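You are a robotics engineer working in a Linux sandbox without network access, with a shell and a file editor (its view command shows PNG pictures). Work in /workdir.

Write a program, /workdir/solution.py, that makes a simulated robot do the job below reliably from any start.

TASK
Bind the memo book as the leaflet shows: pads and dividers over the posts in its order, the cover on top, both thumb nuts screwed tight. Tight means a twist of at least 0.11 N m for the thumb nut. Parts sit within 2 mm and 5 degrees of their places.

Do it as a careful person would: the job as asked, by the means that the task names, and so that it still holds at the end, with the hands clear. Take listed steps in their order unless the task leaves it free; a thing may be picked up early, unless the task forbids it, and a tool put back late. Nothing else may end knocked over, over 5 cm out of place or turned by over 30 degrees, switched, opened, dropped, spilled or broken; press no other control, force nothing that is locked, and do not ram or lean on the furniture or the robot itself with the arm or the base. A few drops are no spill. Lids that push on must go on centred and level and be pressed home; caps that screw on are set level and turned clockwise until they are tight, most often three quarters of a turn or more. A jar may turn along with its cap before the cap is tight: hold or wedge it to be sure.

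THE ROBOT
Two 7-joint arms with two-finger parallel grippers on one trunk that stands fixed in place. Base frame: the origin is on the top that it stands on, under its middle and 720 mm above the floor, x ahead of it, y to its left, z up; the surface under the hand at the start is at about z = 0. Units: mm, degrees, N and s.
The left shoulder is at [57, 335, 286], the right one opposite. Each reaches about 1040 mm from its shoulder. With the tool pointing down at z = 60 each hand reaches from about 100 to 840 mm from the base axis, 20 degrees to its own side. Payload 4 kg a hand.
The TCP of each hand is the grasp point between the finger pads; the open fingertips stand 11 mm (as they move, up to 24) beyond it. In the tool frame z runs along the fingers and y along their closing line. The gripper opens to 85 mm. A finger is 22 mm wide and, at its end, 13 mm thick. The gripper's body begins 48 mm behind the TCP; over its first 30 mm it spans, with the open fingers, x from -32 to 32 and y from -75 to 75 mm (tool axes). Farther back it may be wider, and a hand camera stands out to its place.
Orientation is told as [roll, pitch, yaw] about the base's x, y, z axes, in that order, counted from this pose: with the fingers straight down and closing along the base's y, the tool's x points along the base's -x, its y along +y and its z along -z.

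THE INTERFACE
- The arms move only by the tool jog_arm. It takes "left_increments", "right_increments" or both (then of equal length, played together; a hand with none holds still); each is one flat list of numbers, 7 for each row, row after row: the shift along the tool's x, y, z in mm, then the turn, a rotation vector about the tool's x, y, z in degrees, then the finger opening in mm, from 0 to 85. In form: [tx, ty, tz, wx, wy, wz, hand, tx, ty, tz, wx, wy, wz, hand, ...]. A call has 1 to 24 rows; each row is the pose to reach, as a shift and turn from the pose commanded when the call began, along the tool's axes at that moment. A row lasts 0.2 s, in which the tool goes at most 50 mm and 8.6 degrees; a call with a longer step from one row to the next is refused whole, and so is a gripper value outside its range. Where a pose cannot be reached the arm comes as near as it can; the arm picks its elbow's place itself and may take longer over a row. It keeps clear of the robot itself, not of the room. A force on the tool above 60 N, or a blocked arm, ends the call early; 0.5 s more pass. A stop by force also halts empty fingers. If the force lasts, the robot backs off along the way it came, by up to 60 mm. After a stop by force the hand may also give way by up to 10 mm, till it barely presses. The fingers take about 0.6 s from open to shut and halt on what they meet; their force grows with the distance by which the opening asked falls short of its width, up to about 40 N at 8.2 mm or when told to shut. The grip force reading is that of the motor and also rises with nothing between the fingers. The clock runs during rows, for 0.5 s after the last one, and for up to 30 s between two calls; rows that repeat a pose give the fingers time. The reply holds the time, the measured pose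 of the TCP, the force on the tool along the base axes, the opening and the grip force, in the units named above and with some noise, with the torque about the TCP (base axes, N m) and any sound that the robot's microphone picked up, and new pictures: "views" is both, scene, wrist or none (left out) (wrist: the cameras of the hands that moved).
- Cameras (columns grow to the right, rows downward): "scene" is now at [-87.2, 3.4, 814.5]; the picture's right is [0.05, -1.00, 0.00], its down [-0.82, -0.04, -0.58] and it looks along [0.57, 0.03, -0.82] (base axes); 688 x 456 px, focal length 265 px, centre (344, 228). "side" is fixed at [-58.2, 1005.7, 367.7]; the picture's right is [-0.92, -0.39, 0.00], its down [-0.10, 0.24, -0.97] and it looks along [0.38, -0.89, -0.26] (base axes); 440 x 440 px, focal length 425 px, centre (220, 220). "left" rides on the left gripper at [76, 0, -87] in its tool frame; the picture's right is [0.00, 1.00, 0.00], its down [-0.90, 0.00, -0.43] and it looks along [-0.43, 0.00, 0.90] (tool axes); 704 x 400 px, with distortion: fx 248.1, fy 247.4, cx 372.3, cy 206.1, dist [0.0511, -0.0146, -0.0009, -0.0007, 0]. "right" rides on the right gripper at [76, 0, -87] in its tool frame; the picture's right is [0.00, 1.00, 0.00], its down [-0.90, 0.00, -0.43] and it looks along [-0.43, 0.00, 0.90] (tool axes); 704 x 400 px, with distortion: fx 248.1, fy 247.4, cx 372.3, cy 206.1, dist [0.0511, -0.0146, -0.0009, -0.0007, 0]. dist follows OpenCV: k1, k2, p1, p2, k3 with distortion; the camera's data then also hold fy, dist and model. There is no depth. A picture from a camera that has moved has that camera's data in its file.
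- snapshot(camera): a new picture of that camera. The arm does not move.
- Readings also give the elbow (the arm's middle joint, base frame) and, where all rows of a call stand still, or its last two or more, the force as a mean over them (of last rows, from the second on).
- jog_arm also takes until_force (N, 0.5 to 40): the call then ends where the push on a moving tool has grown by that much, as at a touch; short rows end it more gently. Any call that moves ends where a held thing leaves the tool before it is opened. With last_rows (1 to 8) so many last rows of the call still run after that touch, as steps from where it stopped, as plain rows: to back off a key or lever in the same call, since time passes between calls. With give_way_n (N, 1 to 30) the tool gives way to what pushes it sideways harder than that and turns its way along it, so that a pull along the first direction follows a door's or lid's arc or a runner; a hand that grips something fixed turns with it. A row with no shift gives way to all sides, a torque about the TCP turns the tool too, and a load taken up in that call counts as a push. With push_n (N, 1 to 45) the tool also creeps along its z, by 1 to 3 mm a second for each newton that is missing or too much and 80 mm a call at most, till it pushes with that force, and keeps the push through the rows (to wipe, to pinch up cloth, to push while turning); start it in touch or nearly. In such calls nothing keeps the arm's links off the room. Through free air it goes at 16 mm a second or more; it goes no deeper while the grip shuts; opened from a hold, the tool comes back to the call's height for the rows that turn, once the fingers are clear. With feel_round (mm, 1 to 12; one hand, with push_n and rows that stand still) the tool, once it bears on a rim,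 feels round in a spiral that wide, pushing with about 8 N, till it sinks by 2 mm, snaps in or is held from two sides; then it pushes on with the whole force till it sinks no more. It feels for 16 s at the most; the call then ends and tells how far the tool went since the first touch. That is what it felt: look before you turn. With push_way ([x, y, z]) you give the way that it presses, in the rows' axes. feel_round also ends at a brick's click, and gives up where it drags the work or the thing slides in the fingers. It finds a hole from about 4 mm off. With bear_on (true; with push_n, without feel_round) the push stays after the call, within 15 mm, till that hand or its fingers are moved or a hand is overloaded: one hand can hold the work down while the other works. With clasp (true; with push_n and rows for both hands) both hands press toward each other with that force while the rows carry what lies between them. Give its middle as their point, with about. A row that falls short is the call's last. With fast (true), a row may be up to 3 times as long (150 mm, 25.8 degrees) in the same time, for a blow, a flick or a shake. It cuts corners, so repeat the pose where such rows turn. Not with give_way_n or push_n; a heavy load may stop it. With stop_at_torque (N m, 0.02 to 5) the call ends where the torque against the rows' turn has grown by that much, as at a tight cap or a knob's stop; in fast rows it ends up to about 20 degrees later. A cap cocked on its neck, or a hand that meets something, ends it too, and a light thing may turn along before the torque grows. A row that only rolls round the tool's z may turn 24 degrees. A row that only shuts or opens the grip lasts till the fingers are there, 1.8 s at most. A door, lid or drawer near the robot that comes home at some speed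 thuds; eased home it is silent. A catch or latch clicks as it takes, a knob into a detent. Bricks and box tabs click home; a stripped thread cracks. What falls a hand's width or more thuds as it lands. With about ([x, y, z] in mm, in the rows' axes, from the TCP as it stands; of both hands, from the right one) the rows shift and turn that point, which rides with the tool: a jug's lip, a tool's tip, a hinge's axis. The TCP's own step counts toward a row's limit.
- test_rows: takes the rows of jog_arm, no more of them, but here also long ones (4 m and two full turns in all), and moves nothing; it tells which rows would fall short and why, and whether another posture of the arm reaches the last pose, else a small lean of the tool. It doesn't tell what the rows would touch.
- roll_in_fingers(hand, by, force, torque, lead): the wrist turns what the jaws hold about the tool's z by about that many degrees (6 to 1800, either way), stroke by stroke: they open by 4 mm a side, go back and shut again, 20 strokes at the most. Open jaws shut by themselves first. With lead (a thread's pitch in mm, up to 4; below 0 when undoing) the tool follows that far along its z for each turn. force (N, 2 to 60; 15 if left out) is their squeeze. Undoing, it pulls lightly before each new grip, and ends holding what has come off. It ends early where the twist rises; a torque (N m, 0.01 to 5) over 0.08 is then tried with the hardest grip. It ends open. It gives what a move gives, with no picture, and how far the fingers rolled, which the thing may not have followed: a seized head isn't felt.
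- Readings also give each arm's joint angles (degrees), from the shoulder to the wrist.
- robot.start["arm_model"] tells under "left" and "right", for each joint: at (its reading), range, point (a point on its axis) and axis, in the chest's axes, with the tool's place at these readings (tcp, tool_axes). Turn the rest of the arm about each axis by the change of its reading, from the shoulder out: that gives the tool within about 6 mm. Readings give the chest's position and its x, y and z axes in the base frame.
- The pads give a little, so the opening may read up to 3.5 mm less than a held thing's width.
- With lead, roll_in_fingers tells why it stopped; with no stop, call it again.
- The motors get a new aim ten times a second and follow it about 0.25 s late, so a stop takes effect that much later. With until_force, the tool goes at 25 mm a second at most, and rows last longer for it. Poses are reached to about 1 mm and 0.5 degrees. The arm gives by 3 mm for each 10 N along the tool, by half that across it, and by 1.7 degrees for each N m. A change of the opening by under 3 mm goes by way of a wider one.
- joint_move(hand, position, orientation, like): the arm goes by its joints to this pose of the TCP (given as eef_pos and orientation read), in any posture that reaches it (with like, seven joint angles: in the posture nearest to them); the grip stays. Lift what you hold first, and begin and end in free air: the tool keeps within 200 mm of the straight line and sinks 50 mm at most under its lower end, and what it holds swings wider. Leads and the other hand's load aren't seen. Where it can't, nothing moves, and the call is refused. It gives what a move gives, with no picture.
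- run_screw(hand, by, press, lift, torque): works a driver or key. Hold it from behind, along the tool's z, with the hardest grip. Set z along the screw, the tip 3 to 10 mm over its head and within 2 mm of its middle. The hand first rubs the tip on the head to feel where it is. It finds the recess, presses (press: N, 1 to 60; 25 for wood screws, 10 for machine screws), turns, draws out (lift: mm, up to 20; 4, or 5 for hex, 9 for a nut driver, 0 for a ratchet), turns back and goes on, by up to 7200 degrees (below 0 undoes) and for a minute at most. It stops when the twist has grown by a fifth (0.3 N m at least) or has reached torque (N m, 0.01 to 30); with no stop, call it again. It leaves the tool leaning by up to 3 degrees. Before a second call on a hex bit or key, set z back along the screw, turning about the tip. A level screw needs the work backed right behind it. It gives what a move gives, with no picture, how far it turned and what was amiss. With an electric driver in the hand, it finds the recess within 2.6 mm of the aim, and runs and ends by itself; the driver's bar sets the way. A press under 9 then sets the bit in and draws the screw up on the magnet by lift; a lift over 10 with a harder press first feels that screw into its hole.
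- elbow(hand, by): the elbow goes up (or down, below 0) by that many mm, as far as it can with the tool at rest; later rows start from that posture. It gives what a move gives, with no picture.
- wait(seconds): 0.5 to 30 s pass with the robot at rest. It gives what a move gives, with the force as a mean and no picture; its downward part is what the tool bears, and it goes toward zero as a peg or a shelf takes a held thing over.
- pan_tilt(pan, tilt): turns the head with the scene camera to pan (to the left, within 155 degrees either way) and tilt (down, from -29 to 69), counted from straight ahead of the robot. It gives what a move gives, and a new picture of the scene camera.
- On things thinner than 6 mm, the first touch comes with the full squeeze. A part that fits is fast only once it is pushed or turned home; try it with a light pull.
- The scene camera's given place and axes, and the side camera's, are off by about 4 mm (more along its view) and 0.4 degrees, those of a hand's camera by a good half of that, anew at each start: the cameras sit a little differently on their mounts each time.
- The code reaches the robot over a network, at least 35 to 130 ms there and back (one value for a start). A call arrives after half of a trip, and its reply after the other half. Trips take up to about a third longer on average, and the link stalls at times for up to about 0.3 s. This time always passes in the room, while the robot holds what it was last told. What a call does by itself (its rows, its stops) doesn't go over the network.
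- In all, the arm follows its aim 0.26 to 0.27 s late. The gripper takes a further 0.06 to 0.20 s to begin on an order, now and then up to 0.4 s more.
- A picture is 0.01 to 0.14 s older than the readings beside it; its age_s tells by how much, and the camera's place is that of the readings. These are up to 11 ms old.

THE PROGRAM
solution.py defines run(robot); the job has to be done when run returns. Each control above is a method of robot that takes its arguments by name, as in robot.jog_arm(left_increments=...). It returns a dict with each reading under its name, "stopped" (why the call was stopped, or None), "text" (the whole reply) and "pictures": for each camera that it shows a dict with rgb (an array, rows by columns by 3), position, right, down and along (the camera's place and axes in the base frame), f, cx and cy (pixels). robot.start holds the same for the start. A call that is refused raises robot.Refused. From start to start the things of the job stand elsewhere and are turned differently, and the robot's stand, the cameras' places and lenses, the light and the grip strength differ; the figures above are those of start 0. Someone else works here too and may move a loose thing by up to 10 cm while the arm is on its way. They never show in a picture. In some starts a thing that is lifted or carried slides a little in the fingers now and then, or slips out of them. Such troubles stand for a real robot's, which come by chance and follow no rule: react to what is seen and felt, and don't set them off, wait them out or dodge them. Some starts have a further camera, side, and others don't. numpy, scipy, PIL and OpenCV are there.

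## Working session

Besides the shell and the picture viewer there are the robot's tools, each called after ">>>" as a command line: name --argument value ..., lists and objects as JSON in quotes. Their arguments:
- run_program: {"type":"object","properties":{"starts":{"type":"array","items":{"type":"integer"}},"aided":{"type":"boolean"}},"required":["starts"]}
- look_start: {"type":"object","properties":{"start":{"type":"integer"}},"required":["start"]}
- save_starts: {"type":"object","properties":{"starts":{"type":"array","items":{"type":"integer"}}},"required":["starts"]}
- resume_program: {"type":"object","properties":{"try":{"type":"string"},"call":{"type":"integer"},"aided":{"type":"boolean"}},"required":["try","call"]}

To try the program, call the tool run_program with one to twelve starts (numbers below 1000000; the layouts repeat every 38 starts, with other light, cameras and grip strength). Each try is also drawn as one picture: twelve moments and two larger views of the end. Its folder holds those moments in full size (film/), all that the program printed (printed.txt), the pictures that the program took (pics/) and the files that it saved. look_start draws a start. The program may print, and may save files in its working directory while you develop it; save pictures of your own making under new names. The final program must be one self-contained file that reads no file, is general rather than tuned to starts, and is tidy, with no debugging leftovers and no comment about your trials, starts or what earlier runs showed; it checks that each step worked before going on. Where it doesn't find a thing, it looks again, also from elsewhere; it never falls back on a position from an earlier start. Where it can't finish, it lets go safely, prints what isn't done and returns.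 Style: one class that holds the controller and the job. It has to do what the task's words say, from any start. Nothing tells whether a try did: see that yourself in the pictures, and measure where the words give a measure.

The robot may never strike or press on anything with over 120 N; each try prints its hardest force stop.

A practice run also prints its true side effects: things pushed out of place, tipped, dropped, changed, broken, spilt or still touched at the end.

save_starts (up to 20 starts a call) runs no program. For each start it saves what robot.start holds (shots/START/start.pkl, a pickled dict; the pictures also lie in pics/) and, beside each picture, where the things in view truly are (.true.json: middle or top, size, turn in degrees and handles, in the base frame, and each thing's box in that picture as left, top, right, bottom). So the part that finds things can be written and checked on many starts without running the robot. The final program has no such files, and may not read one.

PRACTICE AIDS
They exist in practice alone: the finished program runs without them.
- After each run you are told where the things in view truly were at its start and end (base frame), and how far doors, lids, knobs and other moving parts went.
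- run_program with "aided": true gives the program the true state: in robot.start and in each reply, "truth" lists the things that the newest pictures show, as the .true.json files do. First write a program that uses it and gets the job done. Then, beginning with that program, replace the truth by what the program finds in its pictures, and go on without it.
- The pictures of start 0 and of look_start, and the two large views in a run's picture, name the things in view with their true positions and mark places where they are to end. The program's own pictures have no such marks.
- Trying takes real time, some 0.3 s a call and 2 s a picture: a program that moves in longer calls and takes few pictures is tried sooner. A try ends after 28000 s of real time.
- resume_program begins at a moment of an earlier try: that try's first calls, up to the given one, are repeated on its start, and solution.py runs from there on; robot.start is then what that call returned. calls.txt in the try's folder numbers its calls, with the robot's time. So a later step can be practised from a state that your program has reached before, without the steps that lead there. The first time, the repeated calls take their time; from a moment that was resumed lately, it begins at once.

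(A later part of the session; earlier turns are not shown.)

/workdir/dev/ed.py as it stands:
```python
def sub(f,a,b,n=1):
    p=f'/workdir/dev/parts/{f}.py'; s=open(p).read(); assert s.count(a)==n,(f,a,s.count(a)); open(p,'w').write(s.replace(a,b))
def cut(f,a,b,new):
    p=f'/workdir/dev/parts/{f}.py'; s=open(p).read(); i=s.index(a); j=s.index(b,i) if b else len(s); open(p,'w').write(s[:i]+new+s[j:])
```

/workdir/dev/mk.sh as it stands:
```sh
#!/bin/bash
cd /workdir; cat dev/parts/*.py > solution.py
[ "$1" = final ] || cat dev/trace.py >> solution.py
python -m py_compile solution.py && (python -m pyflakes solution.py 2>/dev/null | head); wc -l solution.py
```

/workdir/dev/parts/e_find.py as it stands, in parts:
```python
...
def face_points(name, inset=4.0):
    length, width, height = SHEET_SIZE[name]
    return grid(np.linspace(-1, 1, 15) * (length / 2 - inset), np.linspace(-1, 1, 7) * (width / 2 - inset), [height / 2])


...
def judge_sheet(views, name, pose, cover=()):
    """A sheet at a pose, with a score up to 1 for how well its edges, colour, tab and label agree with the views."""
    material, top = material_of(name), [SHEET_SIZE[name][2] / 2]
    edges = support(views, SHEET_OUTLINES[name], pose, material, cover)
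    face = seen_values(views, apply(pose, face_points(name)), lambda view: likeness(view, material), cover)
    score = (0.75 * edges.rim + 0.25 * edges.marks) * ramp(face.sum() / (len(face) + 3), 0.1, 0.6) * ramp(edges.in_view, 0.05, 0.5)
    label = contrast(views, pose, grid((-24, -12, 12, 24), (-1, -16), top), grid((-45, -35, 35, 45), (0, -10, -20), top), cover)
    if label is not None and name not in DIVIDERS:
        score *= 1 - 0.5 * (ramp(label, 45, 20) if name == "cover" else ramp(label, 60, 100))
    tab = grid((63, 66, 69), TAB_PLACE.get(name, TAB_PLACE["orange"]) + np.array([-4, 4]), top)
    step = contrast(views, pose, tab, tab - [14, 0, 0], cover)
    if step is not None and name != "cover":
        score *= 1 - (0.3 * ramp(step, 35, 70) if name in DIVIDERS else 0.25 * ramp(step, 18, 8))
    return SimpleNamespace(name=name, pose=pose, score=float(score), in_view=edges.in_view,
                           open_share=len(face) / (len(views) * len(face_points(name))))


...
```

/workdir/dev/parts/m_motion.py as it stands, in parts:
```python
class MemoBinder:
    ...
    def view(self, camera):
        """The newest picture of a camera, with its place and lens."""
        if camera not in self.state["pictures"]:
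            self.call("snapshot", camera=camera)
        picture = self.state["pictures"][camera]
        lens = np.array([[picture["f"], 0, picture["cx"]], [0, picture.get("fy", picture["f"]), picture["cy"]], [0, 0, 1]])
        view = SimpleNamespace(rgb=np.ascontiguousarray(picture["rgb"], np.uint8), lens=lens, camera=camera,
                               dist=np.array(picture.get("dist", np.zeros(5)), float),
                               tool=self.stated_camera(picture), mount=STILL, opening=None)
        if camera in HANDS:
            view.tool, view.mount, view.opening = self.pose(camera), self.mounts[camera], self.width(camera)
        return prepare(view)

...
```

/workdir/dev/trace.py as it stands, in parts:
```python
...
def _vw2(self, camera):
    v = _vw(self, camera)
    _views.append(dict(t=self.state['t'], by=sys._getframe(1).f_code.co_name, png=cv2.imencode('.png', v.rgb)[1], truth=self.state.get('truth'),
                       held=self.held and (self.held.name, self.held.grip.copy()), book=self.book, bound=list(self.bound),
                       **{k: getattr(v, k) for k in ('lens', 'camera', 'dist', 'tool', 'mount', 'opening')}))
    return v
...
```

```bash
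cd /workdir; for r in runs/027*; do echo == $r; ls -l --time-style=full-iso $r/log.txt | cut -c30-; grep -E "TIPPED|STATE|PLACED|RECOVERED|  ?pick move|=pick|!|search|reach_down.*False" $r/log.txt | grep -v "=pick -> True" | cut -c1-165; done
```

```text
== runs/027_start198
3 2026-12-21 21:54:34.029992190 +0000 runs/027_start198/log.txt
  49.3   ! joint_move right
 151.1  pick move[nut(337.5,38.6,7.1 y-0 t0.0) s0.92 book=False ['r6.8', 'r6.9', 'l7.3', 'l7.4'] grasp[r<327.6,38.6,25.6 y-180 t28> c6.8 u-10 p28 r-0 o41 b9.7]]
 190.5  TIPPED
 199.2  STATE nut(318.4,21.7,10.5 y-0 t90.0) s0.81 ([318.0, 22.0, 11.0], 90)
 216.3  pick move[nut(318.3,21.8,10.9 y-3 t90.0) s0.87 book=False ['r9.5', 'r9.9', 'l10.0', 'l10.2'] grasp[r<318.3,21.8,31.6 y-93 t0> c9.5 u-21 p0 r90 o35 b11.0]]
 251.0  PLACED (482.6,-62.9,0.0 y0 t0.0)
 257.7   pick move[nut(429.8,-62.2,10.4 y90 t90.0) s0.80 book=True ['l7.5', 'r7.8', 'l9.8', 'r9.9'] grasp[l<429.9,-48.9,26.2 y-90 t40> c7.5 u-16 p50 r-0 o41 b11.0]]
 309.6   pick move[nut(390.7,0.3,10.4 y89 t90.0) s0.93 book=True ['l6.6', 'l8.8', 'r9.3', 'r10.1'] grasp[l<390.8,13.5,26.2 y-91 t40> c6.6 u-16 p50 r-0 o41 b11.0]]
 362.2   pick move[nut(370.4,3.5,7.4 y0 t0.0) s0.83 book=True ['l0.0', 'l0.2', 'r0.4', 'r0.6'] grasp[l<370.4,3.5,28.0 y90 t0> c0.0 u-0 p0 r-0 o41 b11.0]]
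 396.8  RECOVERED ([371.0, 0.0, 8.0], 0)
 402.6  pick move[nut(371.0,-0.2,7.3 y0 t0.0) s0.80 book=False ['l6.5', 'l6.8', 'r6.9', 'r7.1'] grasp[l<371.0,-10.0,25.6 y90 t28> c6.5 u-0 p-28 r-0 o41 b10.0]]
 438.9  TIPPED
 444.9  STATE nut(369.9,1.1,10.6 y89 t90.0) s0.92 ([370.0, 1.0, 10.0], 90)
== runs/027_start204
8 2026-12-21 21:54:28.605992003 +0000 runs/027_start204/log.txt
 124.5  pick move[nut(397.2,-446.4,7.3 y-0 t0.0) s0.89 book=False ['r6.6', 'r6.8', 'l8.8', 'l9.4'] grasp[r<405.6,-451.3,25.6 y150 t28> c6.6 u8 p-28 r-0 o41 b9.9]]
 164.4  TIPPED
 175.1  STATE nut(251.2,1.3,10.8 y89 t90.0) s0.87 ([251.0, 2.0, 11.0], 90)
 188.5  pick move[nut(251.4,1.0,10.0 y89 t90.0) s0.88 book=False ['r9.5', 'r9.9', 'l10.1', 'l10.2'] grasp[r<251.4,1.0,30.7 y-1 t0> c9.5 u-21 p0 r90 o35 b11.0]]
 226.0  PLACED (485.1,-249.7,0.0 y0 t0.0)
 232.3   pick move[nut(334.9,-249.2,10.2 y103 t90.0) s0.80 book=True ['r10.1', 'l10.4', 'l10.7', 'r12.8'] grasp[r<338.8,-248.2,31.0 y-167 t0> c10.1 u-21 p0 r-90 o35 
 282.1   pick move[nut(269.4,19.2,10.4 y-81 t90.0) s0.89 book=True ['l6.7', 'r7.1', 'l9.8', 'r10.0'] grasp[l<271.5,6.1,26.2 y99 t40> c6.7 u-16 p50 r-0 o41 b11.0]]
 327.5   pick move[nut(268.7,20.2,7.1 y0 t0.0) s0.84 book=True ['l0.4', 'l0.6', 'r2.5', 'r2.6'] grasp[l<268.7,20.2,27.7 y75 t0> c0.4 u0 p-0 r0 o41 b11.0]]
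 361.9  RECOVERED ([269.0, 21.0, 8.0], 0)
 367.2  pick move[nut(270.1,20.7,7.0 y0 t0.0) s0.84 book=False ['l7.0', 'l7.2', 'r7.5', 'r7.6'] grasp[l<267.5,11.1,25.6 y75 t28> c7.0 u-3 p-28 r0 o41 b9.5]]
 405.0  TIPPED
 410.2  STATE nut(264.1,23.4,10.3 y69 t90.0) s0.85 ([264.0, 24.0, 10.0], 90)
 420.0  pick move[nut(264.3,23.6,9.7 y71 t90.0) s0.88 book=False ['l9.5', 'l9.9', 'r10.1', 'r10.1'] grasp[l<264.3,23.6,30.4 y-19 t0> c9.5 u-21 p0 r90 o35 b11.0]]
== runs/027_start219
9 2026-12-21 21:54:32.597992141 +0000 runs/027_start219/log.txt
 141.3  pick move[nut(332.0,312.5,7.5 y-0 t0.0) s0.81 book=False ['l6.4', 'l6.4', 'r6.8', 'r7.1'] grasp[l<341.7,312.5,25.7 y-180 t28> c6.4 u10 p-28 r-0 o41 b10.2]]
 179.6  TIPPED
 186.3  STATE nut(368.7,301.0,10.1 y121 t90.0) s0.81 ([368.0, 301.0, 10.0], 90)
 198.8  pick move[nut(368.9,300.8,10.1 y119 t90.0) s0.80 book=False ['l9.5', 'l9.9', 'r11.1', 'r11.3'] grasp[l<368.9,300.8,30.8 y29 t0> c9.5 u-21 p0 r90 o35 b11.0]]
 233.7  PLACED (483.0,228.0,0.0 y-0 t0.0)
 251.9   pick move[nut(441.6,228.9,10.5 y-89 t90.0) s0.83 book=True ['l9.6', 'r11.0', 'l11.3', 'r11.4'] grasp[l<441.6,228.9,31.2 y-179 t0> c9.6 u-21 p0 r90 o35 b11.0
 298.3   pick move[nut(392.4,297.9,10.4 y90 t90.0) s0.77 book=True ['l6.6', 'l8.7', 'r11.9', 'r12.1'] grasp[l<392.5,311.1,26.2 y-90 t40> c6.6 u-16 p50 r-0 o41 b11.0]
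 352.6   pick move[nut(369.6,300.9,7.2 y0 t0.0) s0.75 book=True ['l0.8', 'l1.0', 'r2.9', 'r3.1'] grasp[l<369.6,300.9,27.8 y90 t0> c0.8 u-0 p0 r-0 o41 b11.0]]
 386.2  RECOVERED ([371.0, 300.0, 8.0], 0)
 391.4  pick move[nut(370.3,300.7,7.1 y0 t0.0) s0.74 book=False ['l6.9', 'l7.1', 'r7.3', 'r7.5'] grasp[l<370.3,290.8,25.6 y90 t28> c6.9 u-0 p-28 r-0 o41 b9.6]]
 428.6  TIPPED
 434.6  STATE nut(370.9,301.4,10.2 y87 t90.0) s0.89 ([371.0, 302.0, 10.0], 90)
== runs/027_start220
9 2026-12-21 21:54:31.653992108 +0000 runs/027_start220/log.txt
 130.2  pick move[pink(368.7,-48.7,11.0 y97 t12.3) s0.97 book=False ['r2.3', 'r2.8', 'l3.0', 'l3.7'] grasp[r<368.4,-80.1,31.6 y99 t15> c2.3 u-32 p-10 r0 o69 b5.0]]
 174.0  pick move[nut(204.8,-167.8,7.3 y-0 t0.0) s0.79 book=False ['r6.6', 'r6.8', 'l7.0', 'l7.1'] grasp[r<199.9,-159.4,25.6 y120 t28> c6.6 u-5 p28 r-0 o41 b9.9]]
 213.3  TIPPED
 223.8  STATE nut(241.9,-142.3,10.3 y-59 t90.0) s0.79 ([242.0, -142.0, 11.0], 90)
 242.1  pick move[nut(241.5,-141.7,10.4 y120 t90.0) s0.84 book=False ['l9.5', 'l9.9', 'r11.2', 'r12.7'] grasp[l<241.5,-141.7,31.1 y-150 t0> c9.5 u-21 p0 r-90 o35 b11
 278.1  PLACED (486.2,40.2,0.0 y-0 t0.0)
 282.7   pick move[nut(450.6,39.5,9.8 y90 t90.0) s0.78 book=True ['l6.6', 'r8.4', 'l9.5', 'r10.2'] grasp[l<450.5,52.8,25.6 y-90 t40> c6.6 u-16 p50 r0 o41 b11.0]]
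 311.2    =reach_down left <451.9,28.2,28.2 y93 t30> 40.6 -> False <452.5,26.7,31.2 y93 t30> F[-0.4  0.5  0.9] w41.0
 314.2   =pick -> False 
 320.2   pick move[nut(451.4,39.3,10.2 y-88 t90.0) s0.79 book=True ['l9.7', 'l9.7', 'r10.1', 'r10.2'] grasp[l<451.4,39.3,30.9 y-178 t0> c9.7 u-21 p0 r90 o35 b11.0]]
 367.1   pick move[nut(423.5,101.8,10.1 y92 t90.0) s0.84 book=True ['l6.6', 'l9.2', 'r9.7', 'r10.2'] grasp[l<423.0,115.0,25.9 y-88 t40> c6.6 u-16 p50 r-0 o41 b11.0]]
```

```bash
cd /workdir; dev/mk.sh final; python - <<'E'
import ast,re,collections
src=open('solution.py').read(); tree=ast.parse(src)
names=collections.Counter(n.id for n in ast.walk(tree) if isinstance(n,ast.Name) and isinstance(n.ctx,ast.Load))+collections.Counter(n.attr for n in ast.walk(tree) if isinstance(n,ast.Attribute) and isinstance(n.ctx,ast.Load))
defs=[n.name for n in ast.walk(tree) if isinstance(n,ast.FunctionDef)]+[t.id for n in tree.body if isinstance(n,ast.Assign) for x in n.targets for t in ast.walk(x) if isinstance(t,ast.Name)]
print('unused',[d for d in defs if not names[d]])
kw={k.arg for n in ast.walk(tree) if isinstance(n,ast.Call) and getattr(n.func,'id','')=='SimpleNamespace' for k in n.keywords if k.arg}
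print('unused fields',[k for k in kw if not names[k]])
for f in ast.walk(tree):
    if isinstance(f,ast.FunctionDef):
        used={n.id for n in ast.walk(f) if isinstance(n,ast.Name) and isinstance(n.ctx,ast.Load)}
        st={n.id for n in ast.walk(f) if isinstance(n,ast.Name) and isinstance(n.ctx,ast.Store)}|{a.arg for a in f.args.args}
        u=[x for x in st-used if x not in('_','self')]
        if u: print(f.name,u)
L=[len(l) for l in src.split('\n')]; print(len(L),[sum(l>k for l in L) for k in (100,120,130,140,150)])
E
python -m pyflakes --version; python -m black --version; python -m ruff --version; grep -n "camera=camera" solution.py
```

```text
2139 solution.py
unused ['__init__']
unused fields ['open_share']
2140 [365, 116, 45, 18, 0]
1179:            self.call("snapshot", camera=camera)
1182:        view = SimpleNamespace(rgb=np.ascontiguousarray(picture["rgb"], np.uint8), lens=lens, camera=camera,
python3.13: No module named pyflakes
python3.13: No module named black
python3.13: No module named ruff
```

```bash
cd /workdir; cat > /tmp/e.py <<'E'
exec(open('/workdir/dev/ed.py').read())
sub('e_find','''    return SimpleNamespace(name=name, pose=pose, score=float(score), in_view=edges.in_view,
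                           open_share=len(face) / (len(views) * len(face_points(name))))
''','''    return SimpleNamespace(name=name, pose=pose, score=float(score))
''')
sub('m_motion',''' lens=lens, camera=camera,
''',''' lens=lens,
''')
E
python /tmp/e.py; grep -n "in_view" dev/parts/*.py | cut -c1-140; sed -i "s/^    v = _vw(self, camera)$/    v = _vw(self, camera); v.camera = camera/" dev/trace.py; dev/mk.sh
```

```text
dev/parts/d_fit.py:177:                           weights=weights[seen], kind=kind[seen], in_view=seen.mean() if len(seen) else 0.0)
dev/parts/d_fit.py:239:                           in_view=sum(edges.in_view for edges in found))
dev/parts/e_find.py:79:    score = (0.75 * edges.rim + 0.25 * edges.marks) * ramp(face.sum() / (len(face) + 3), 0.1, 0.6) * ramp(edges.in_vi
2243 solution.py
```

>>> run_program --starts '[265,242,241,233,231,236,246,248]' --aided true

```text
start 265: the program ran to its end; ended at 1378 s after 494 calls; force stops 0; side effects: none; picture: runs/028_start265/film.png
truly, at the start (base frame, mm): punched note pad middle [251.0, 494.0, 24.0], turned 177.0 degrees; tab divider middle [229.0, 508.0, 19.0], turned -103.0 degrees; punched note pad middle [447.0, -166.0, 20.0], turned 92.0 degrees; tab divider middle [347.0, -159.0, 19.0], turned -78.0 degrees; punched note pad middle [184.0, 253.0, 4.0], turned -173.0 degrees; tab divider middle [177.0, -196.0, 19.0], turned -78.0 degrees; punched note pad middle [148.0, -155.0, 24.0], turned 118.0 degrees; front cover middle [108.0, 514.0, 15.0], turned 149.0 degrees; thumb nut middle [318.0, 373.0, 8.0], turned -100.0 degrees; thumb nut middle [451.0, 275.0, 8.0], turned 50.0 degrees; nut board middle [400.0, 180.0, 8.0], turned -90.0 degrees; back cover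 middle [290.0, 180.0, 31.0], turned -90.0 degrees; page rest middle [273.0, 505.0, 9.0], turned -103.0 degrees; leaflet middle [607.0, 180.0, 118.0], turned -90.0 degrees; page rest middle [303.0, -162.0, 9.0], turned -78.0 degrees; pen end knob middle [300.0, 725.0, 19.0], turned -90.0 degrees
truly, at the end (base frame, mm): punched note pad middle [290.0, 179.0, 12.0], turned -89.0 degrees; tab divider middle [289.0, 173.0, 17.0], turned -89.0 degrees; punched note pad middle [289.0, 180.0, 22.0], turned -89.0 degrees; punched note pad middle [289.0, 180.0, 32.0], turned -90.0 degrees; tab divider middle [275.0, 149.0, 37.0], turned -100.0 degrees; punched note pad middle [290.0, 180.0, 42.0], turned -89.0 degrees; front cover middle [289.0, 180.0, 47.0], turned -90.0 degrees; thumb nut middle [308.0, 140.0, 56.0], turned 26.0 degrees; thumb nut middle [307.0, 220.0, 56.0], turned -110.0 degrees; page rest middle [273.0, 505.0, 9.0], turned -103.0 degrees; page rest middle [303.0, -162.0, 9.0], turned -78.0 degrees; bead board middle [300.0, 750.0, 10.0], turned -90.0 degrees; bead pattern card middle [584.0, 790.0, 128.0], turned -90.0 degrees; pen display block middle [280.0, 940.0, 24.0], turned -90.0 degrees
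The book is bound in the leaflet's order, and both nuts took 0.16 N m.

start 242: the program ran to its end; ended at 1648 s after 553 calls; force stops 0; side effects: none; picture: runs/028_start242/film.png
truly, at the start (base frame, mm): punched note pad middle [313.0, -137.0, 23.0], turned -31.0 degrees; tab divider middle [245.0, -125.0, 19.0], turned -82.0 degrees; punched note pad middle [230.0, -589.0, 20.0], turned -122.0 degrees; tab divider middle [296.0, -647.0, 19.0], turned -103.0 degrees; punched note pad middle [138.0, -141.0, 22.0], turned -104.0 degrees; tab divider middle [127.0, -608.0, 19.0], turned -103.0 degrees; punched note pad middle [71.0, -662.0, 18.0], turned -46.0 degrees; front cover middle [471.0, -14.0, 5.0], turned 166.0 degrees; thumb nut middle [396.0, -446.0, 8.0], turned -9.0 degrees; thumb nut middle [190.0, -279.0, 8.0], turned 43.0 degrees; page rest middle [287.0, -112.0, 9.0], turned -82.0 degrees; leaflet middle [607.0, -320.0, 118.0], turned -90.0 degrees; nut board middle [400.0, -320.0, 8.0], turned -90.0 degrees; page rest middle [255.0, -631.0, 9.0], turned -103.0 degrees; back cover middle [290.0, -320.0, 31.0], turned -90.0 degrees; pen end knob middle [300.0, 225.0, 19.0], turned -90.0 degrees
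truly, at the end (base frame, mm): punched note pad middle [290.0, -321.0, 12.0], turned -89.0 degrees; tab divider middle [290.0, -327.0, 17.0], turned -89.0 degrees; punched note pad middle [289.0, -320.0, 22.0], turned -89.0 degrees; tab divider middle [289.0, -327.0, 27.0], turned -89.0 degrees; punched note pad middle [290.0, -320.0, 32.0], turned -89.0 degrees; tab divider middle [289.0, -327.0, 37.0], turned -89.0 degrees; punched note pad middle [289.0, -320.0, 42.0], turned -89.0 degrees; front cover middle [290.0, -320.0, 47.0], turned -89.0 degrees; thumb nut middle [308.0, -360.0, 56.0], turned 121.0 degrees; thumb nut middle [307.0, -280.0, 56.0], turned -78.0 degrees; round bead middle [350.0, 275.0, 19.0], turned -90.0 degrees; spacer bead middle [300.0, 275.0, 16.0], turned -90.0 degrees; pen end knob middle [300.0, 225.0, 19.0], turned -90.0 degrees; bead pattern card middle [584.0, 290.0, 128.0], turned -90.0 degrees; page rest middle [255.0, -631.0, 9.0], turned -103.0 degrees; bead board middle [300.0, 250.0, 10.0], turned -90.0 degrees
The book is bound in the leaflet's order, and both nuts took 0.16 N m.

start 241: the program ran to its end; ended at 1504 s after 537 calls; force stops 0; side effects: none; picture: runs/028_start241/film.png
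truly, at the start (base frame, mm): punched note pad middle [341.0, -65.0, 22.0], turned 104.0 degrees; tab divider middle [237.0, -117.0, 19.0], turned -95.0 degrees; punched note pad middle [160.0, -747.0, 24.0], turned 90.0 degrees; tab divider middle [339.0, -725.0, 19.0], turned -102.0 degrees; punched note pad middle [84.0, -111.0, 4.0], turned 82.0 degrees; tab divider middle [169.0, -690.0, 19.0], turned -102.0 degrees; punched note pad middle [349.0, -747.0, 24.0], turned -85.0 degrees; front cover middle [506.0, -113.0, 5.0], turned -16.0 degrees; thumb nut middle [200.0, -360.0, 8.0], turned -144.0 degrees; thumb nut middle [321.0, -554.0, 8.0], turned 172.0 degrees; page rest middle [281.0, -115.0, 9.0], turned -95.0 degrees; pen end knob middle [300.0, 125.0, 19.0], turned -90.0 degrees; beehive bead middle [250.0, 125.0, 22.0], turned -90.0 degrees; round bead middle [350.0, 175.0, 19.0], turned -90.0 degrees; bead board middle [300.0, 150.0, 10.0], turned -90.0 degrees; spacer bead middle [300.0, 175.0, 16.0], turned -90.0 degrees
truly, at the end (base frame, mm): punched note pad middle [291.0, -420.0, 12.0], turned -90.0 degrees; tab divider middle [290.0, -426.0, 17.0], turned -90.0 degrees; punched note pad middle [290.0, -420.0, 22.0], turned -90.0 degrees; tab divider middle [290.0, -426.0, 27.0], turned -90.0 degrees; punched note pad middle [290.0, -420.0, 32.0], turned -90.0 degrees; tab divider middle [290.0, -426.0, 37.0], turned -90.0 degrees; punched note pad middle [291.0, -419.0, 42.0], turned -90.0 degrees; front cover middle [290.0, -419.0, 47.0], turned -90.0 degrees; thumb nut middle [308.0, -380.0, 56.0], turned 97.0 degrees; thumb nut middle [308.0, -460.0, 56.0], turned -95.0 degrees; beadable pen middle [380.0, 340.0, 24.0], turned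 90.0 degrees; beadable pen middle [430.0, 340.0, 24.0], turned 90.0 degrees; pen display block middle [280.0, 340.0, 24.0], turned -90.0 degrees; pen rest middle [405.0, 340.0, 11.0], turned -90.0 degrees; round bead middle [350.0, 175.0, 19.0], turned -90.0 degrees; spacer bead middle [300.0, 175.0, 16.0], turned -90.0 degrees
The book is bound in the leaflet's order, and both nuts took 0.16 N m.

start 233: the program ran to its end; ended at 1278 s after 482 calls; force stops 0; side effects: none; picture: runs/028_start233/film.png
truly, at the start (base frame, mm): punched note pad middle [192.0, 184.0, 4.0], turned 62.0 degrees; tab divider middle [428.0, 292.0, 19.0], turned -89.0 degrees; punched note pad middle [277.0, -172.0, 7.0], turned 99.0 degrees; tab divider middle [425.0, -303.0, 19.0], turned -92.0 degrees; punched note pad middle [287.0, 322.0, 16.0], turned -142.0 degrees; tab divider middle [251.0, -299.0, 19.0], turned -92.0 degrees; punched note pad middle [509.0, -321.0, 20.0], turned 12.0 degrees; front cover middle [666.0, 325.0, 6.0], turned -134.0 degrees; thumb nut middle [377.0, 174.0, 8.0], turned 25.0 degrees; thumb nut middle [216.0, 41.0, 8.0], turned -105.0 degrees; leaflet middle [599.0, 4.0, 118.0], turned -92.0 degrees; nut board middle [400.0, 30.0, 8.0], turned -90.0 degrees; page rest middle [471.0, 299.0, 9.0], turned -89.0 degrees; back cover middle [290.0, 30.0, 31.0], turned -90.0 degrees; page rest middle [382.0, -295.0, 9.0], turned -92.0 degrees
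truly, at the end (base frame, mm): punched note pad middle [289.0, 31.0, 12.0], turned -89.0 degrees; tab divider middle [290.0, 24.0, 17.0], turned -89.0 degrees; punched note pad middle [290.0, 31.0, 22.0], turned -90.0 degrees; tab divider middle [290.0, 24.0, 27.0], turned -90.0 degrees; punched note pad middle [290.0, 31.0, 32.0], turned -90.0 degrees; tab divider middle [290.0, 24.0, 37.0], turned -89.0 degrees; punched note pad middle [290.0, 31.0, 42.0], turned -89.0 degrees; front cover middle [290.0, 31.0, 47.0], turned -89.0 degrees; thumb nut middle [308.0, 71.0, 56.0], turned -143.0 degrees; thumb nut middle [308.0, -9.0, 56.0], turned 60.0 degrees; page rest middle [382.0, -295.0, 9.0], turned -92.0 degrees; page rest middle [471.0, 299.0, 9.0], turned -89.0 degrees; beehive bead middle [250.0, 575.0, 22.0], turned -90.0 degrees; bead board middle [300.0, 600.0, 10.0], turned -90.0 degrees; bead pattern card middle [583.0, 640.0, 128.0], turned -90.0 degrees
The book is bound in the leaflet's order, and both nuts took 0.16 N m.

start 231: the program ran to its end; ended at 1597 s after 541 calls; force stops 0; side effects: none; picture: runs/028_start231/film.png
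truly, at the start (base frame, mm): punched note pad middle [346.0, -30.0, 24.0], turned -21.0 degrees; tab divider middle [380.0, -7.0, 19.0], turned -98.0 degrees; punched note pad middle [163.0, -602.0, 24.0], turned 19.0 degrees; tab divider middle [300.0, -550.0, 19.0], turned -87.0 degrees; punched note pad middle [149.0, -35.0, 4.0], turned 81.0 degrees; tab divider middle [126.0, -558.0, 19.0], turned -87.0 degrees; punched note pad middle [339.0, -582.0, 24.0], turned 127.0 degrees; front cover middle [624.0, -29.0, 5.0], turned 74.0 degrees; thumb nut middle [273.0, -179.0, 8.0], turned -18.0 degrees; thumb nut middle [217.0, -303.0, 8.0], turned -28.0 degrees; leaflet middle [576.0, -328.0, 118.0], turned -92.0 degrees; page rest middle [256.0, -545.0, 9.0], turned -87.0 degrees; nut board middle [400.0, -320.0, 8.0], turned -90.0 degrees; back cover middle [290.0, -320.0, 31.0], turned -90.0 degrees; page rest middle [424.0, -6.0, 9.0], turned -98.0 degrees; bead pattern card middle [584.0, 290.0, 128.0], turned -90.0 degrees
truly, at the end (base frame, mm): punched note pad middle [289.0, -319.0, 12.0], turned -90.0 degrees; tab divider middle [290.0, -326.0, 17.0], turned -89.0 degrees; punched note pad middle [290.0, -319.0, 22.0], turned -89.0 degrees; tab divider middle [291.0, -326.0, 27.0], turned -90.0 degrees; punched note pad middle [290.0, -320.0, 32.0], turned -90.0 degrees; tab divider middle [290.0, -326.0, 37.0], turned -89.0 degrees; punched note pad middle [290.0, -319.0, 42.0], turned -89.0 degrees; front cover middle [290.0, -320.0, 47.0], turned -89.0 degrees; thumb nut middle [308.0, -360.0, 56.0], turned 134.0 degrees; thumb nut middle [308.0, -280.0, 56.0], turned -146.0 degrees; round bead middle [350.0, 275.0, 19.0], turned -90.0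 degrees; spacer bead middle [300.0, 275.0, 16.0], turned -90.0 degrees; pen end knob middle [300.0, 225.0, 19.0], turned -90.0 degrees; bead pattern card middle [584.0, 290.0, 128.0], turned -90.0 degrees; bead board middle [300.0, 250.0, 10.0], turned -90.0 degrees; round bead middle [250.0, 275.0, 19.0], turned -90.0 degrees
The book is bound in the leaflet's order, and both nuts took 0.16 N m.

start 236: the program ran to its end; ended at 616 s after 262 calls; force stops 0; side effects: none; picture: runs/028_start236/film.png
truly, at the start (base frame, mm): punched note pad middle [417.0, 235.0, 7.0], turned -1.0 degrees; tab divider middle [254.0, 158.0, 19.0], turned -99.0 degrees; punched note pad middle [288.0, -413.0, 19.0], turned -105.0 degrees; tab divider middle [379.0, -447.0, 19.0], turned -89.0 degrees; punched note pad middle [113.0, 124.0, 17.0], turned -114.0 degrees; tab divider middle [205.0, -450.0, 19.0], turned -89.0 degrees; punched note pad middle [473.0, -507.0, 19.0], turned 60.0 degrees; front cover middle [492.0, 175.0, 12.0], turned -138.0 degrees; thumb nut middle [338.0, 39.0, 8.0], turned -169.0 degrees; thumb nut middle [237.0, -242.0, 8.0], turned -143.0 degrees; leaflet middle [607.0, -120.0, 118.0], turned -90.0 degrees; page rest middle [335.0, -441.0, 9.0], turned -89.0 degrees; nut board middle [400.0, -120.0, 8.0], turned -90.0 degrees; page rest middle [298.0, 157.0, 9.0], turned -99.0 degrees
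truly, at the end (base frame, mm): punched note pad middle [289.0, -121.0, 12.0], turned -91.0 degrees; tab divider middle [289.0, -126.0, 17.0], turned -91.0 degrees; punched note pad middle [290.0, -120.0, 22.0], turned -91.0 degrees; tab divider middle [290.0, -126.0, 27.0], turned -91.0 degrees; punched note pad middle [124.0, 117.0, 28.0], turned -99.0 degrees; tab divider middle [205.0, -450.0, 19.0], turned -89.0 degrees; punched note pad middle [473.0, -507.0, 19.0], turned 60.0 degrees; front cover middle [492.0, 175.0, 12.0], turned -138.0 degrees; thumb nut middle [338.0, 39.0, 8.0], turned -169.0 degrees; thumb nut middle [237.0, -242.0, 8.0], turned -143.0 degrees; page rest middle [335.0, -441.0, 9.0], turned -89.0 degrees; pen end knob middle [300.0, 425.0, 19.0], turned -90.0 degrees; beehive bead middle [250.0, 425.0, 22.0], turned -90.0 degrees; round bead middle [350.0, 475.0, 19.0], turned -90.0 degrees; page rest middle [298.0, 157.0, 9.0], turned -99.0 degrees; bead board middle [300.0, 450.0, 10.0], turned -90.0 degrees
Not done: the green pad was not found. Still to be bound or tightened: green pad, blue pad, purple divider, front cover, thumb nut, thumb nut.

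start 246: the program ran to its end; ended at 1005 s after 406 calls; force stops 0; side effects: none; picture: runs/028_start246/film.png
truly, at the start (base frame, mm): punched note pad middle [308.0, 367.0, 15.0], turned -57.0 degrees; tab divider middle [279.0, 480.0, 19.0], turned -94.0 degrees; punched note pad middle [124.0, -198.0, 18.0], turned 35.0 degrees; tab divider middle [295.0, -146.0, 19.0], turned -100.0 degrees; punched note pad middle [321.0, 532.0, 24.0], turned 14.0 degrees; tab divider middle [124.0, -115.0, 19.0], turned -100.0 degrees; punched note pad middle [308.0, -237.0, 18.0], turned 128.0 degrees; front cover middle [543.0, 488.0, 5.0], turned 136.0 degrees; thumb nut middle [215.0, 83.0, 8.0], turned 56.0 degrees; thumb nut middle [245.0, 10.0, 8.0], turned -43.0 degrees; bead pattern card middle [583.0, 790.0, 128.0], turned -90.0 degrees; page rest middle [254.0, -132.0, 9.0], turned -100.0 degrees; leaflet middle [564.0, 152.0, 118.0], turned -90.0 degrees; page rest middle [323.0, 483.0, 9.0], turned -94.0 degrees; nut board middle [400.0, 180.0, 8.0], turned -90.0 degrees; back cover middle [290.0, 180.0, 31.0], turned -90.0 degrees
truly, at the end (base frame, mm): punched note pad middle [289.0, 180.0, 12.0], turned -90.0 degrees; tab divider middle [289.0, 174.0, 17.0], turned -90.0 degrees; punched note pad middle [289.0, 180.0, 22.0], turned -90.0 degrees; tab divider middle [289.0, 173.0, 27.0], turned -90.0 degrees; punched note pad middle [289.0, 180.0, 32.0], turned -90.0 degrees; tab divider middle [124.0, -116.0, 19.0], turned -100.0 degrees; punched note pad middle [389.0, -280.0, 4.0], turned -173.0 degrees; front cover middle [543.0, 488.0, 5.0], turned 136.0 degrees; thumb nut middle [215.0, 83.0, 8.0], turned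 56.0 degrees; thumb nut middle [245.0, 10.0, 8.0], turned -43.0 degrees; page rest middle [323.0, 483.0, 9.0], turned -94.0 degrees; bead board middle [300.0, 750.0, 10.0], turned -90.0 degrees; page rest middle [254.0, -132.0, 9.0], turned -100.0 degrees; bead pattern card middle [583.0, 790.0, 128.0], turned -90.0 degrees; pen display block middle [280.0, 940.0, 24.0], turned -90.0 degrees
Not done: the purple divider could not be seen clearly. Still to be bound or tightened: blue pad, purple divider, front cover, thumb nut, thumb nut.

start 248: the program ran to its end; ended at 1316 s after 485 calls; force stops 0; side effects: none; picture: runs/028_start248/film.png
truly, at the start (base frame, mm): punched note pad middle [351.0, -81.0, 4.0], turned 6.0 degrees; tab divider middle [296.0, 97.0, 19.0], turned -97.0 degrees; punched note pad middle [317.0, -405.0, 4.0], turned -92.0 degrees; tab divider middle [436.0, -530.0, 19.0], turned -88.0 degrees; punched note pad middle [173.0, 172.0, 19.0], turned -42.0 degrees; tab divider middle [263.0, -535.0, 19.0], turned -88.0 degrees; punched note pad middle [586.0, -529.0, 14.0], turned 78.0 degrees; front cover middle [337.0, 135.0, 21.0], turned -109.0 degrees; thumb nut middle [175.0, -305.0, 8.0], turned -99.0 degrees; thumb nut middle [197.0, -162.0, 8.0], turned -54.0 degrees; page rest middle [340.0, 98.0, 9.0], turned -97.0 degrees; nut board middle [400.0, -220.0, 8.0], turned -90.0 degrees; back cover middle [290.0, -220.0, 31.0], turned -90.0 degrees; page rest middle [393.0, -525.0, 9.0], turned -88.0 degrees; leaflet middle [607.0, -220.0, 118.0], turned -90.0 degrees; pen end knob middle [300.0, 325.0, 19.0], turned -90.0 degrees
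truly, at the end (base frame, mm): punched note pad middle [289.0, -220.0, 12.0], turned -90.0 degrees; tab divider middle [289.0, -225.0, 17.0], turned -90.0 degrees; punched note pad middle [289.0, -219.0, 22.0], turned -90.0 degrees; tab divider middle [289.0, -226.0, 27.0], turned -89.0 degrees; punched note pad middle [290.0, -219.0, 32.0], turned -89.0 degrees; tab divider middle [290.0, -226.0, 37.0], turned -90.0 degrees; punched note pad middle [290.0, -219.0, 42.0], turned -90.0 degrees; front cover middle [290.0, -220.0, 47.0], turned -89.0 degrees; thumb nut middle [308.0, -260.0, 56.0], turned 136.0 degrees; thumb nut middle [308.0, -180.0, 56.0], turned -91.0 degrees; pen end knob middle [300.0, 325.0, 19.0], turned -90.0 degrees; bead board middle [300.0, 350.0, 10.0], turned -90.0 degrees; beehive bead middle [250.0, 325.0, 22.0], turned -90.0 degrees; bead pattern card middle [584.0, 390.0, 128.0], turned -90.0 degrees; round bead middle [250.0, 375.0, 19.0], turned -90.0 degrees; page rest middle [393.0, -525.0, 9.0], turned -88.0 degrees
The book is bound in the leaflet's order, and both nuts took 0.16 N m.
```

```bash
cd /workdir; ls runs | tail -12; wc -l dev/parts/*.py; cat dev/parts/p_job.py
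```

```text
027_start198
027_start204
027_start219
027_start220
028_start231
028_start233
028_start236
028_start241
028_start242
028_start246
028_start248
028_start265
    43 dev/parts/a_head.py
   189 dev/parts/b_geom.py
    38 dev/parts/c_cam.py
   239 dev/parts/d_fit.py
   303 dev/parts/e_find.py
    66 dev/parts/f_leaflet.py
   246 dev/parts/g_grasp.py
   346 dev/parts/m_motion.py
   179 dev/parts/n_world.py
   285 dev/parts/o_pick.py
   204 dev/parts/p_job.py
  2138 total

    # ----------------------------------------------------------------------------------------------------- binding

    def ready_for_book(self):
        held = self.held
        return self.strain_at_book(held.hand, held.name, held.grip, held.width, self.ground_at_book(), slack=1.5) < np.inf

    def slide_down(self, seat):
        """Lowers the held sheet over the posts, easing it sideways where it rubs; tells whether it is on them."""
        hand = self.held.hand
        for _ in range(3):
            before = self.held_bottom()
            if before > POST_TOP - 5:
                self.creep(hand, shifted(self.pose(hand), UP * (max(seat, POST_TOP - 7) - before)), 4.5, 20)
            if self.held_bottom() < POST_TOP - 5:
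                self.creep(hand, shifted(self.pose(hand), UP * (seat - self.held_bottom())), 4.5, 4)
            if self.held_bottom() < seat + 1.5 or self.held_bottom() > before - 0.7:
                break
            self.move(hand, shifted(self.pose(hand), np.clip(0.25 * self.force(hand), -0.7, 0.7) * [1, 1, 0]))
        return self.held_bottom() < max(seat + 1.5, POST_TOP - 7)

    def thread(self):
        """Puts the held sheet over the posts and tells whether it lies in its place then."""
        held = self.held

        def tool_at(bottom):
            return self.on_posts(held.name, bottom) @ inverse(held.grip)

        for x, y in ((0, 0), (0, 0), (1.6, 0), (-1.6, 0), (0, 1.6), (0, -1.6)):
            if not self.carry(tool_at(POST_TOP + 20)) or not self.ready_for_book():
                break
            self.align(held.hand, shifted(tool_at(POST_TOP + 3.5), [x, y, 0]))
            if self.slide_down(self.seat_for(held.name, held.grip, held.width, self.ground_at_book())):
                self.let_go()
                break
            self.move(held.hand, shifted(self.pose(held.hand), UP * 15), 5)
        if self.held is not None:
            self.set_down()
            return False
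        return self.over_book(self.last_places[held.name], 200, 140) and self.lies_bound(held.hand, held.name)

    def looks_at_book(self, hand):
        """Yields pictures of the book, from another side each time."""
        yaw = 90 if np.sin(np.radians(yaw_and_lean(self.pose(hand))[0])) > 0 else -90
        for turned, distance in ((0, 185), (90, 200), (-90, 230)):
            yield from self.look_at(hand, self.book[:3, 3] + UP * self.stack_top(), distance, (0,), yaw + turned)

    def feel_height(self, hand, spot, expected, force):
        """Presses the shut fingertips on a spot of the book and tells how high that lies."""
        self.set_opening(hand, 0)
        place, yaw = apply(self.book, [*spot, 0]) * [1, 1, 0], yaw_and_lean(self.pose(hand))[0]
        for turned, pitch in itertools.product((0, 180), (0, 12, -12)):
            tool = tool_pose(place + UP * (expected + 11 * abs(np.sin(np.radians(pitch)))), yaw + turned, pitch) @ frame((0, 0, -fingertip(0)))
            above = shifted(tool, UP * (POST_TOP + 18 - expected))
            if self.reachable(hand, tool, 0) and self.travel(hand, above):
                self.align(hand, above)
                self.creep(hand, shifted(tool, -UP * 4), force, 12)
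                height = expected + self.pose(hand)[2, 3] - tool[2, 3]
                self.move(hand, above, 15)
                return height
        return np.inf

    def seen_on_posts(self, hand, name):
        """A picture that shows a sheet with both posts through it, and how far it is from its place then."""
        home = self.on_posts(name, self.stack_top())
        for view in self.looks_at_book(hand):
            fit = fit_sheet([view], name, [shifted(home, UP * z) for z in (0, 6, 14)], (), (2, 2, 5, 4, 4, 2), (9, 5, 2.5, 2.5))
            off = step_between(home, fit.pose)
            if fit.score > 0.45 and np.linalg.norm(off[:2]) < 3.5 and abs(off[5]) < 4:
                return SimpleNamespace(view=view, flat=off[2] < 2 and np.linalg.norm(off[3:5]) < 3)
        return None

    def lies_bound(self, hand, name):
        """Checks that a sheet lies flat on the stack with both posts through it, and presses it home if it hangs high."""
        seen, top = self.seen_on_posts(hand, name), self.stack_top() + SHEET_SIZE[name][2]
        if seen and not seen.flat:
            seen = self.feel_height(hand, (0, HOLES[0, 1] - 4), top, 10) < top + 2 and self.seen_on_posts(hand, name)
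        if seen:
            self.bound.append(name)
            self.measure_posts(seen.view)
        return bool(seen)

    def nut_tool(self, post, spot, bottom):
        """The tool pose that holds the nut upright over a spot of the book, with its underside at a height."""
        tool = self.screwing_pose(self.held.hand, post, 0)
        return shifted(tool, apply(self.book, [*spot, bottom - BOOK_FACE + NUT_HEIGHT / 2]) - (tool @ self.held.grip)[:3, 3])

    def gauge_nut(self, post):
        """Stands the held nut on the cover to learn how deep it sits in the fingers; a picture only tells its direction."""
        held, top, spot = self.held, self.stack_top(), (HOLES[post, 0] / 4, -8)
        self.align(held.hand, self.nut_tool(post, spot, POST_TOP + 10))
        if not self.creep(held.hand, self.nut_tool(post, spot, top - 6), 3, 13):
            ray = (held.grip - self.mounts[held.hand])[:3, 3]
            held.grip = shifted(held.grip, ray / ray[2] * np.clip(self.held_bottom() - top, -6, 6))
        self.move(held.hand, self.nut_tool(post, spot, POST_TOP + 8), 10)

    def start_nut(self):
        """Sets the held nut level on a free post and turns it on; tells whether it stays there."""
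        held, post = self.held, self.free_post()
        for aside in ((0, 0), (0, 0), (2, 0), (-2, 0), (0, 2), (0, -2)):
            if not self.carry(self.nut_tool(post, HOLES[post], POST_TOP + 16)):
                break
            self.gauge_nut(post)
            self.align(held.hand, self.nut_tool(post, HOLES[post] + aside, POST_TOP + 3))
            self.creep(held.hand, shifted(self.pose(held.hand), -UP * 11), 3, 20)
            self.jog(held.hand, [self.pose(held.hand)], hold=5, push_n=4)
            if self.width(held.hand) > held.width - 4.5 and self.held_bottom() < POST_TOP - 1.3:
                self.held = None
                self.roll(held.hand, 360)
                return self.sits_on_post(held.hand, post)
            self.move(held.hand, shifted(self.pose(held.hand), UP * 15), 5)
        if self.held is not None:
            self.set_down()
        return False

    def roll(self, hand, by):
        """Turns the nut between a hand's fingers clockwise and tells whether it took the full twist."""
        reply = self.call("roll_in_fingers", hand=hand, by=by, force=15, torque=TIGHTEN_TO, lead=THREAD_PITCH)
        self.opening[hand] = 34.0
        return "rose to the torque" in (reply["stopped"] or "")

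    def sits_on_post(self, hand, post):
        self.move(hand, shifted(self.pose(hand), UP * 30), 10)
        home = self.on_post(post, self.stack_top() + 2)
        for view in self.looks_at_book(hand):
            pose = fit_outline([view], NUT_OUTLINE, home, (1.5, 1.5, 3, 0, 0, 0), (7, 4, 2.5), "brass")
            if support([view], NUT_OUTLINE, pose, "brass").rim > 0.5 and pose_gap(pose, home)[0] < 6:
                self.started.append(post)
                return True
        return False

    def tighten(self, post):
        """Turns the nut on a post till it takes the full twist, and tells whether it did."""
        height = self.stack_top() + 5.5 + fingertip(2 * NUT_RADIUS)
        for hand in sorted(HANDS, key=lambda hand: hand != self.active):
            tool = self.screwing_pose(hand, post, height)
            if self.reachable(hand, tool, 40):
                self.take_turn(hand)
                if self.travel(hand, shifted(tool, UP * 28), opening=34):
                    took = any(self.align(hand, tool_pose(tool[:3, 3], yaw_and_lean(self.pose(hand))[0])) and self.roll(hand, 720)
                               for _ in range(6))
                    self.move(hand, shifted(self.pose(hand), UP * 30), 10, opening=34)
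                    return took
        return False

    def holds_tight(self, post):
        """Checks that a nut still takes the full twist, and that it bears on the cover."""
        top = self.stack_top() + NUT_HEIGHT
        return self.tighten(post) and self.feel_height(self.active, HOLES[post], top, 3) < top + 1.0

    def bring(self, name, fit_on):
        """Fetches a thing, clearing the way to it, till fit_on has put it in its place."""
        for _ in range(14):
            move = self.prepare_move(name)
            if move.push:
                self.shove(move.thing, move.push)
            elif self.pick(move):
                if not (move.for_book and self.ready_for_book()):
                    self.set_down()
                elif fit_on():
                    return
        raise RuntimeError(f"the {title(name)} could not be put on")

    # ----------------------------------------------------------------------------------------------------- the job

    def get_to_know_the_bench(self):
        """Finds the book, the leaflet and the parts, and returns the sheets in the order in which they go on."""
        self.find_the_book()
        views, order, measured = [], None, False
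        for hand in self.hands_by_reach(self.book[:3, 3])[::-1]:
            measured |= self.calibrate(hand, (0.7, 0.7, 0, 0, 0, 0.5) if measured else (9, 9, 0, 0, 0, 3))
            order = order or self.read_leaflet()
            views += self.survey_views(hand)
        if not measured:
            raise RuntimeError("the posts could not be measured")
        self.take_in(views, self.bench[:3, 3], 480)
        self.sweep(self.all_found)
        return [*order, "cover"]

    def bind_book(self):
        for name in self.get_to_know_the_bench():
            self.bring(name, self.thread)
        for _ in HOLES:
            self.bring("nut", self.start_nut)
            self.tighten(self.started[-1])
        self.tight = [post for post in self.started if self.holds_tight(post)]

    def run(self):
        trouble = "a nut did not come tight"
        try:
            self.bind_book()
        except RuntimeError as error:
            trouble = str(error)
        if self.held is not None:
            self.set_down()
        for hand in HANDS:
            self.park(hand)
        left = [title(name) for name in SHEET_SIZE if name not in self.bound] + ["thumb nut"] * (len(HOLES) - len(self.tight))
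        print(f"Not done: {trouble}. Still to be bound or tightened: {', '.join(left)}." if left
              else f"The book is bound in the leaflet's order, and both nuts took {TIGHTEN_TO} N m.")


def run(robot):
    MemoBinder(robot).run()
```

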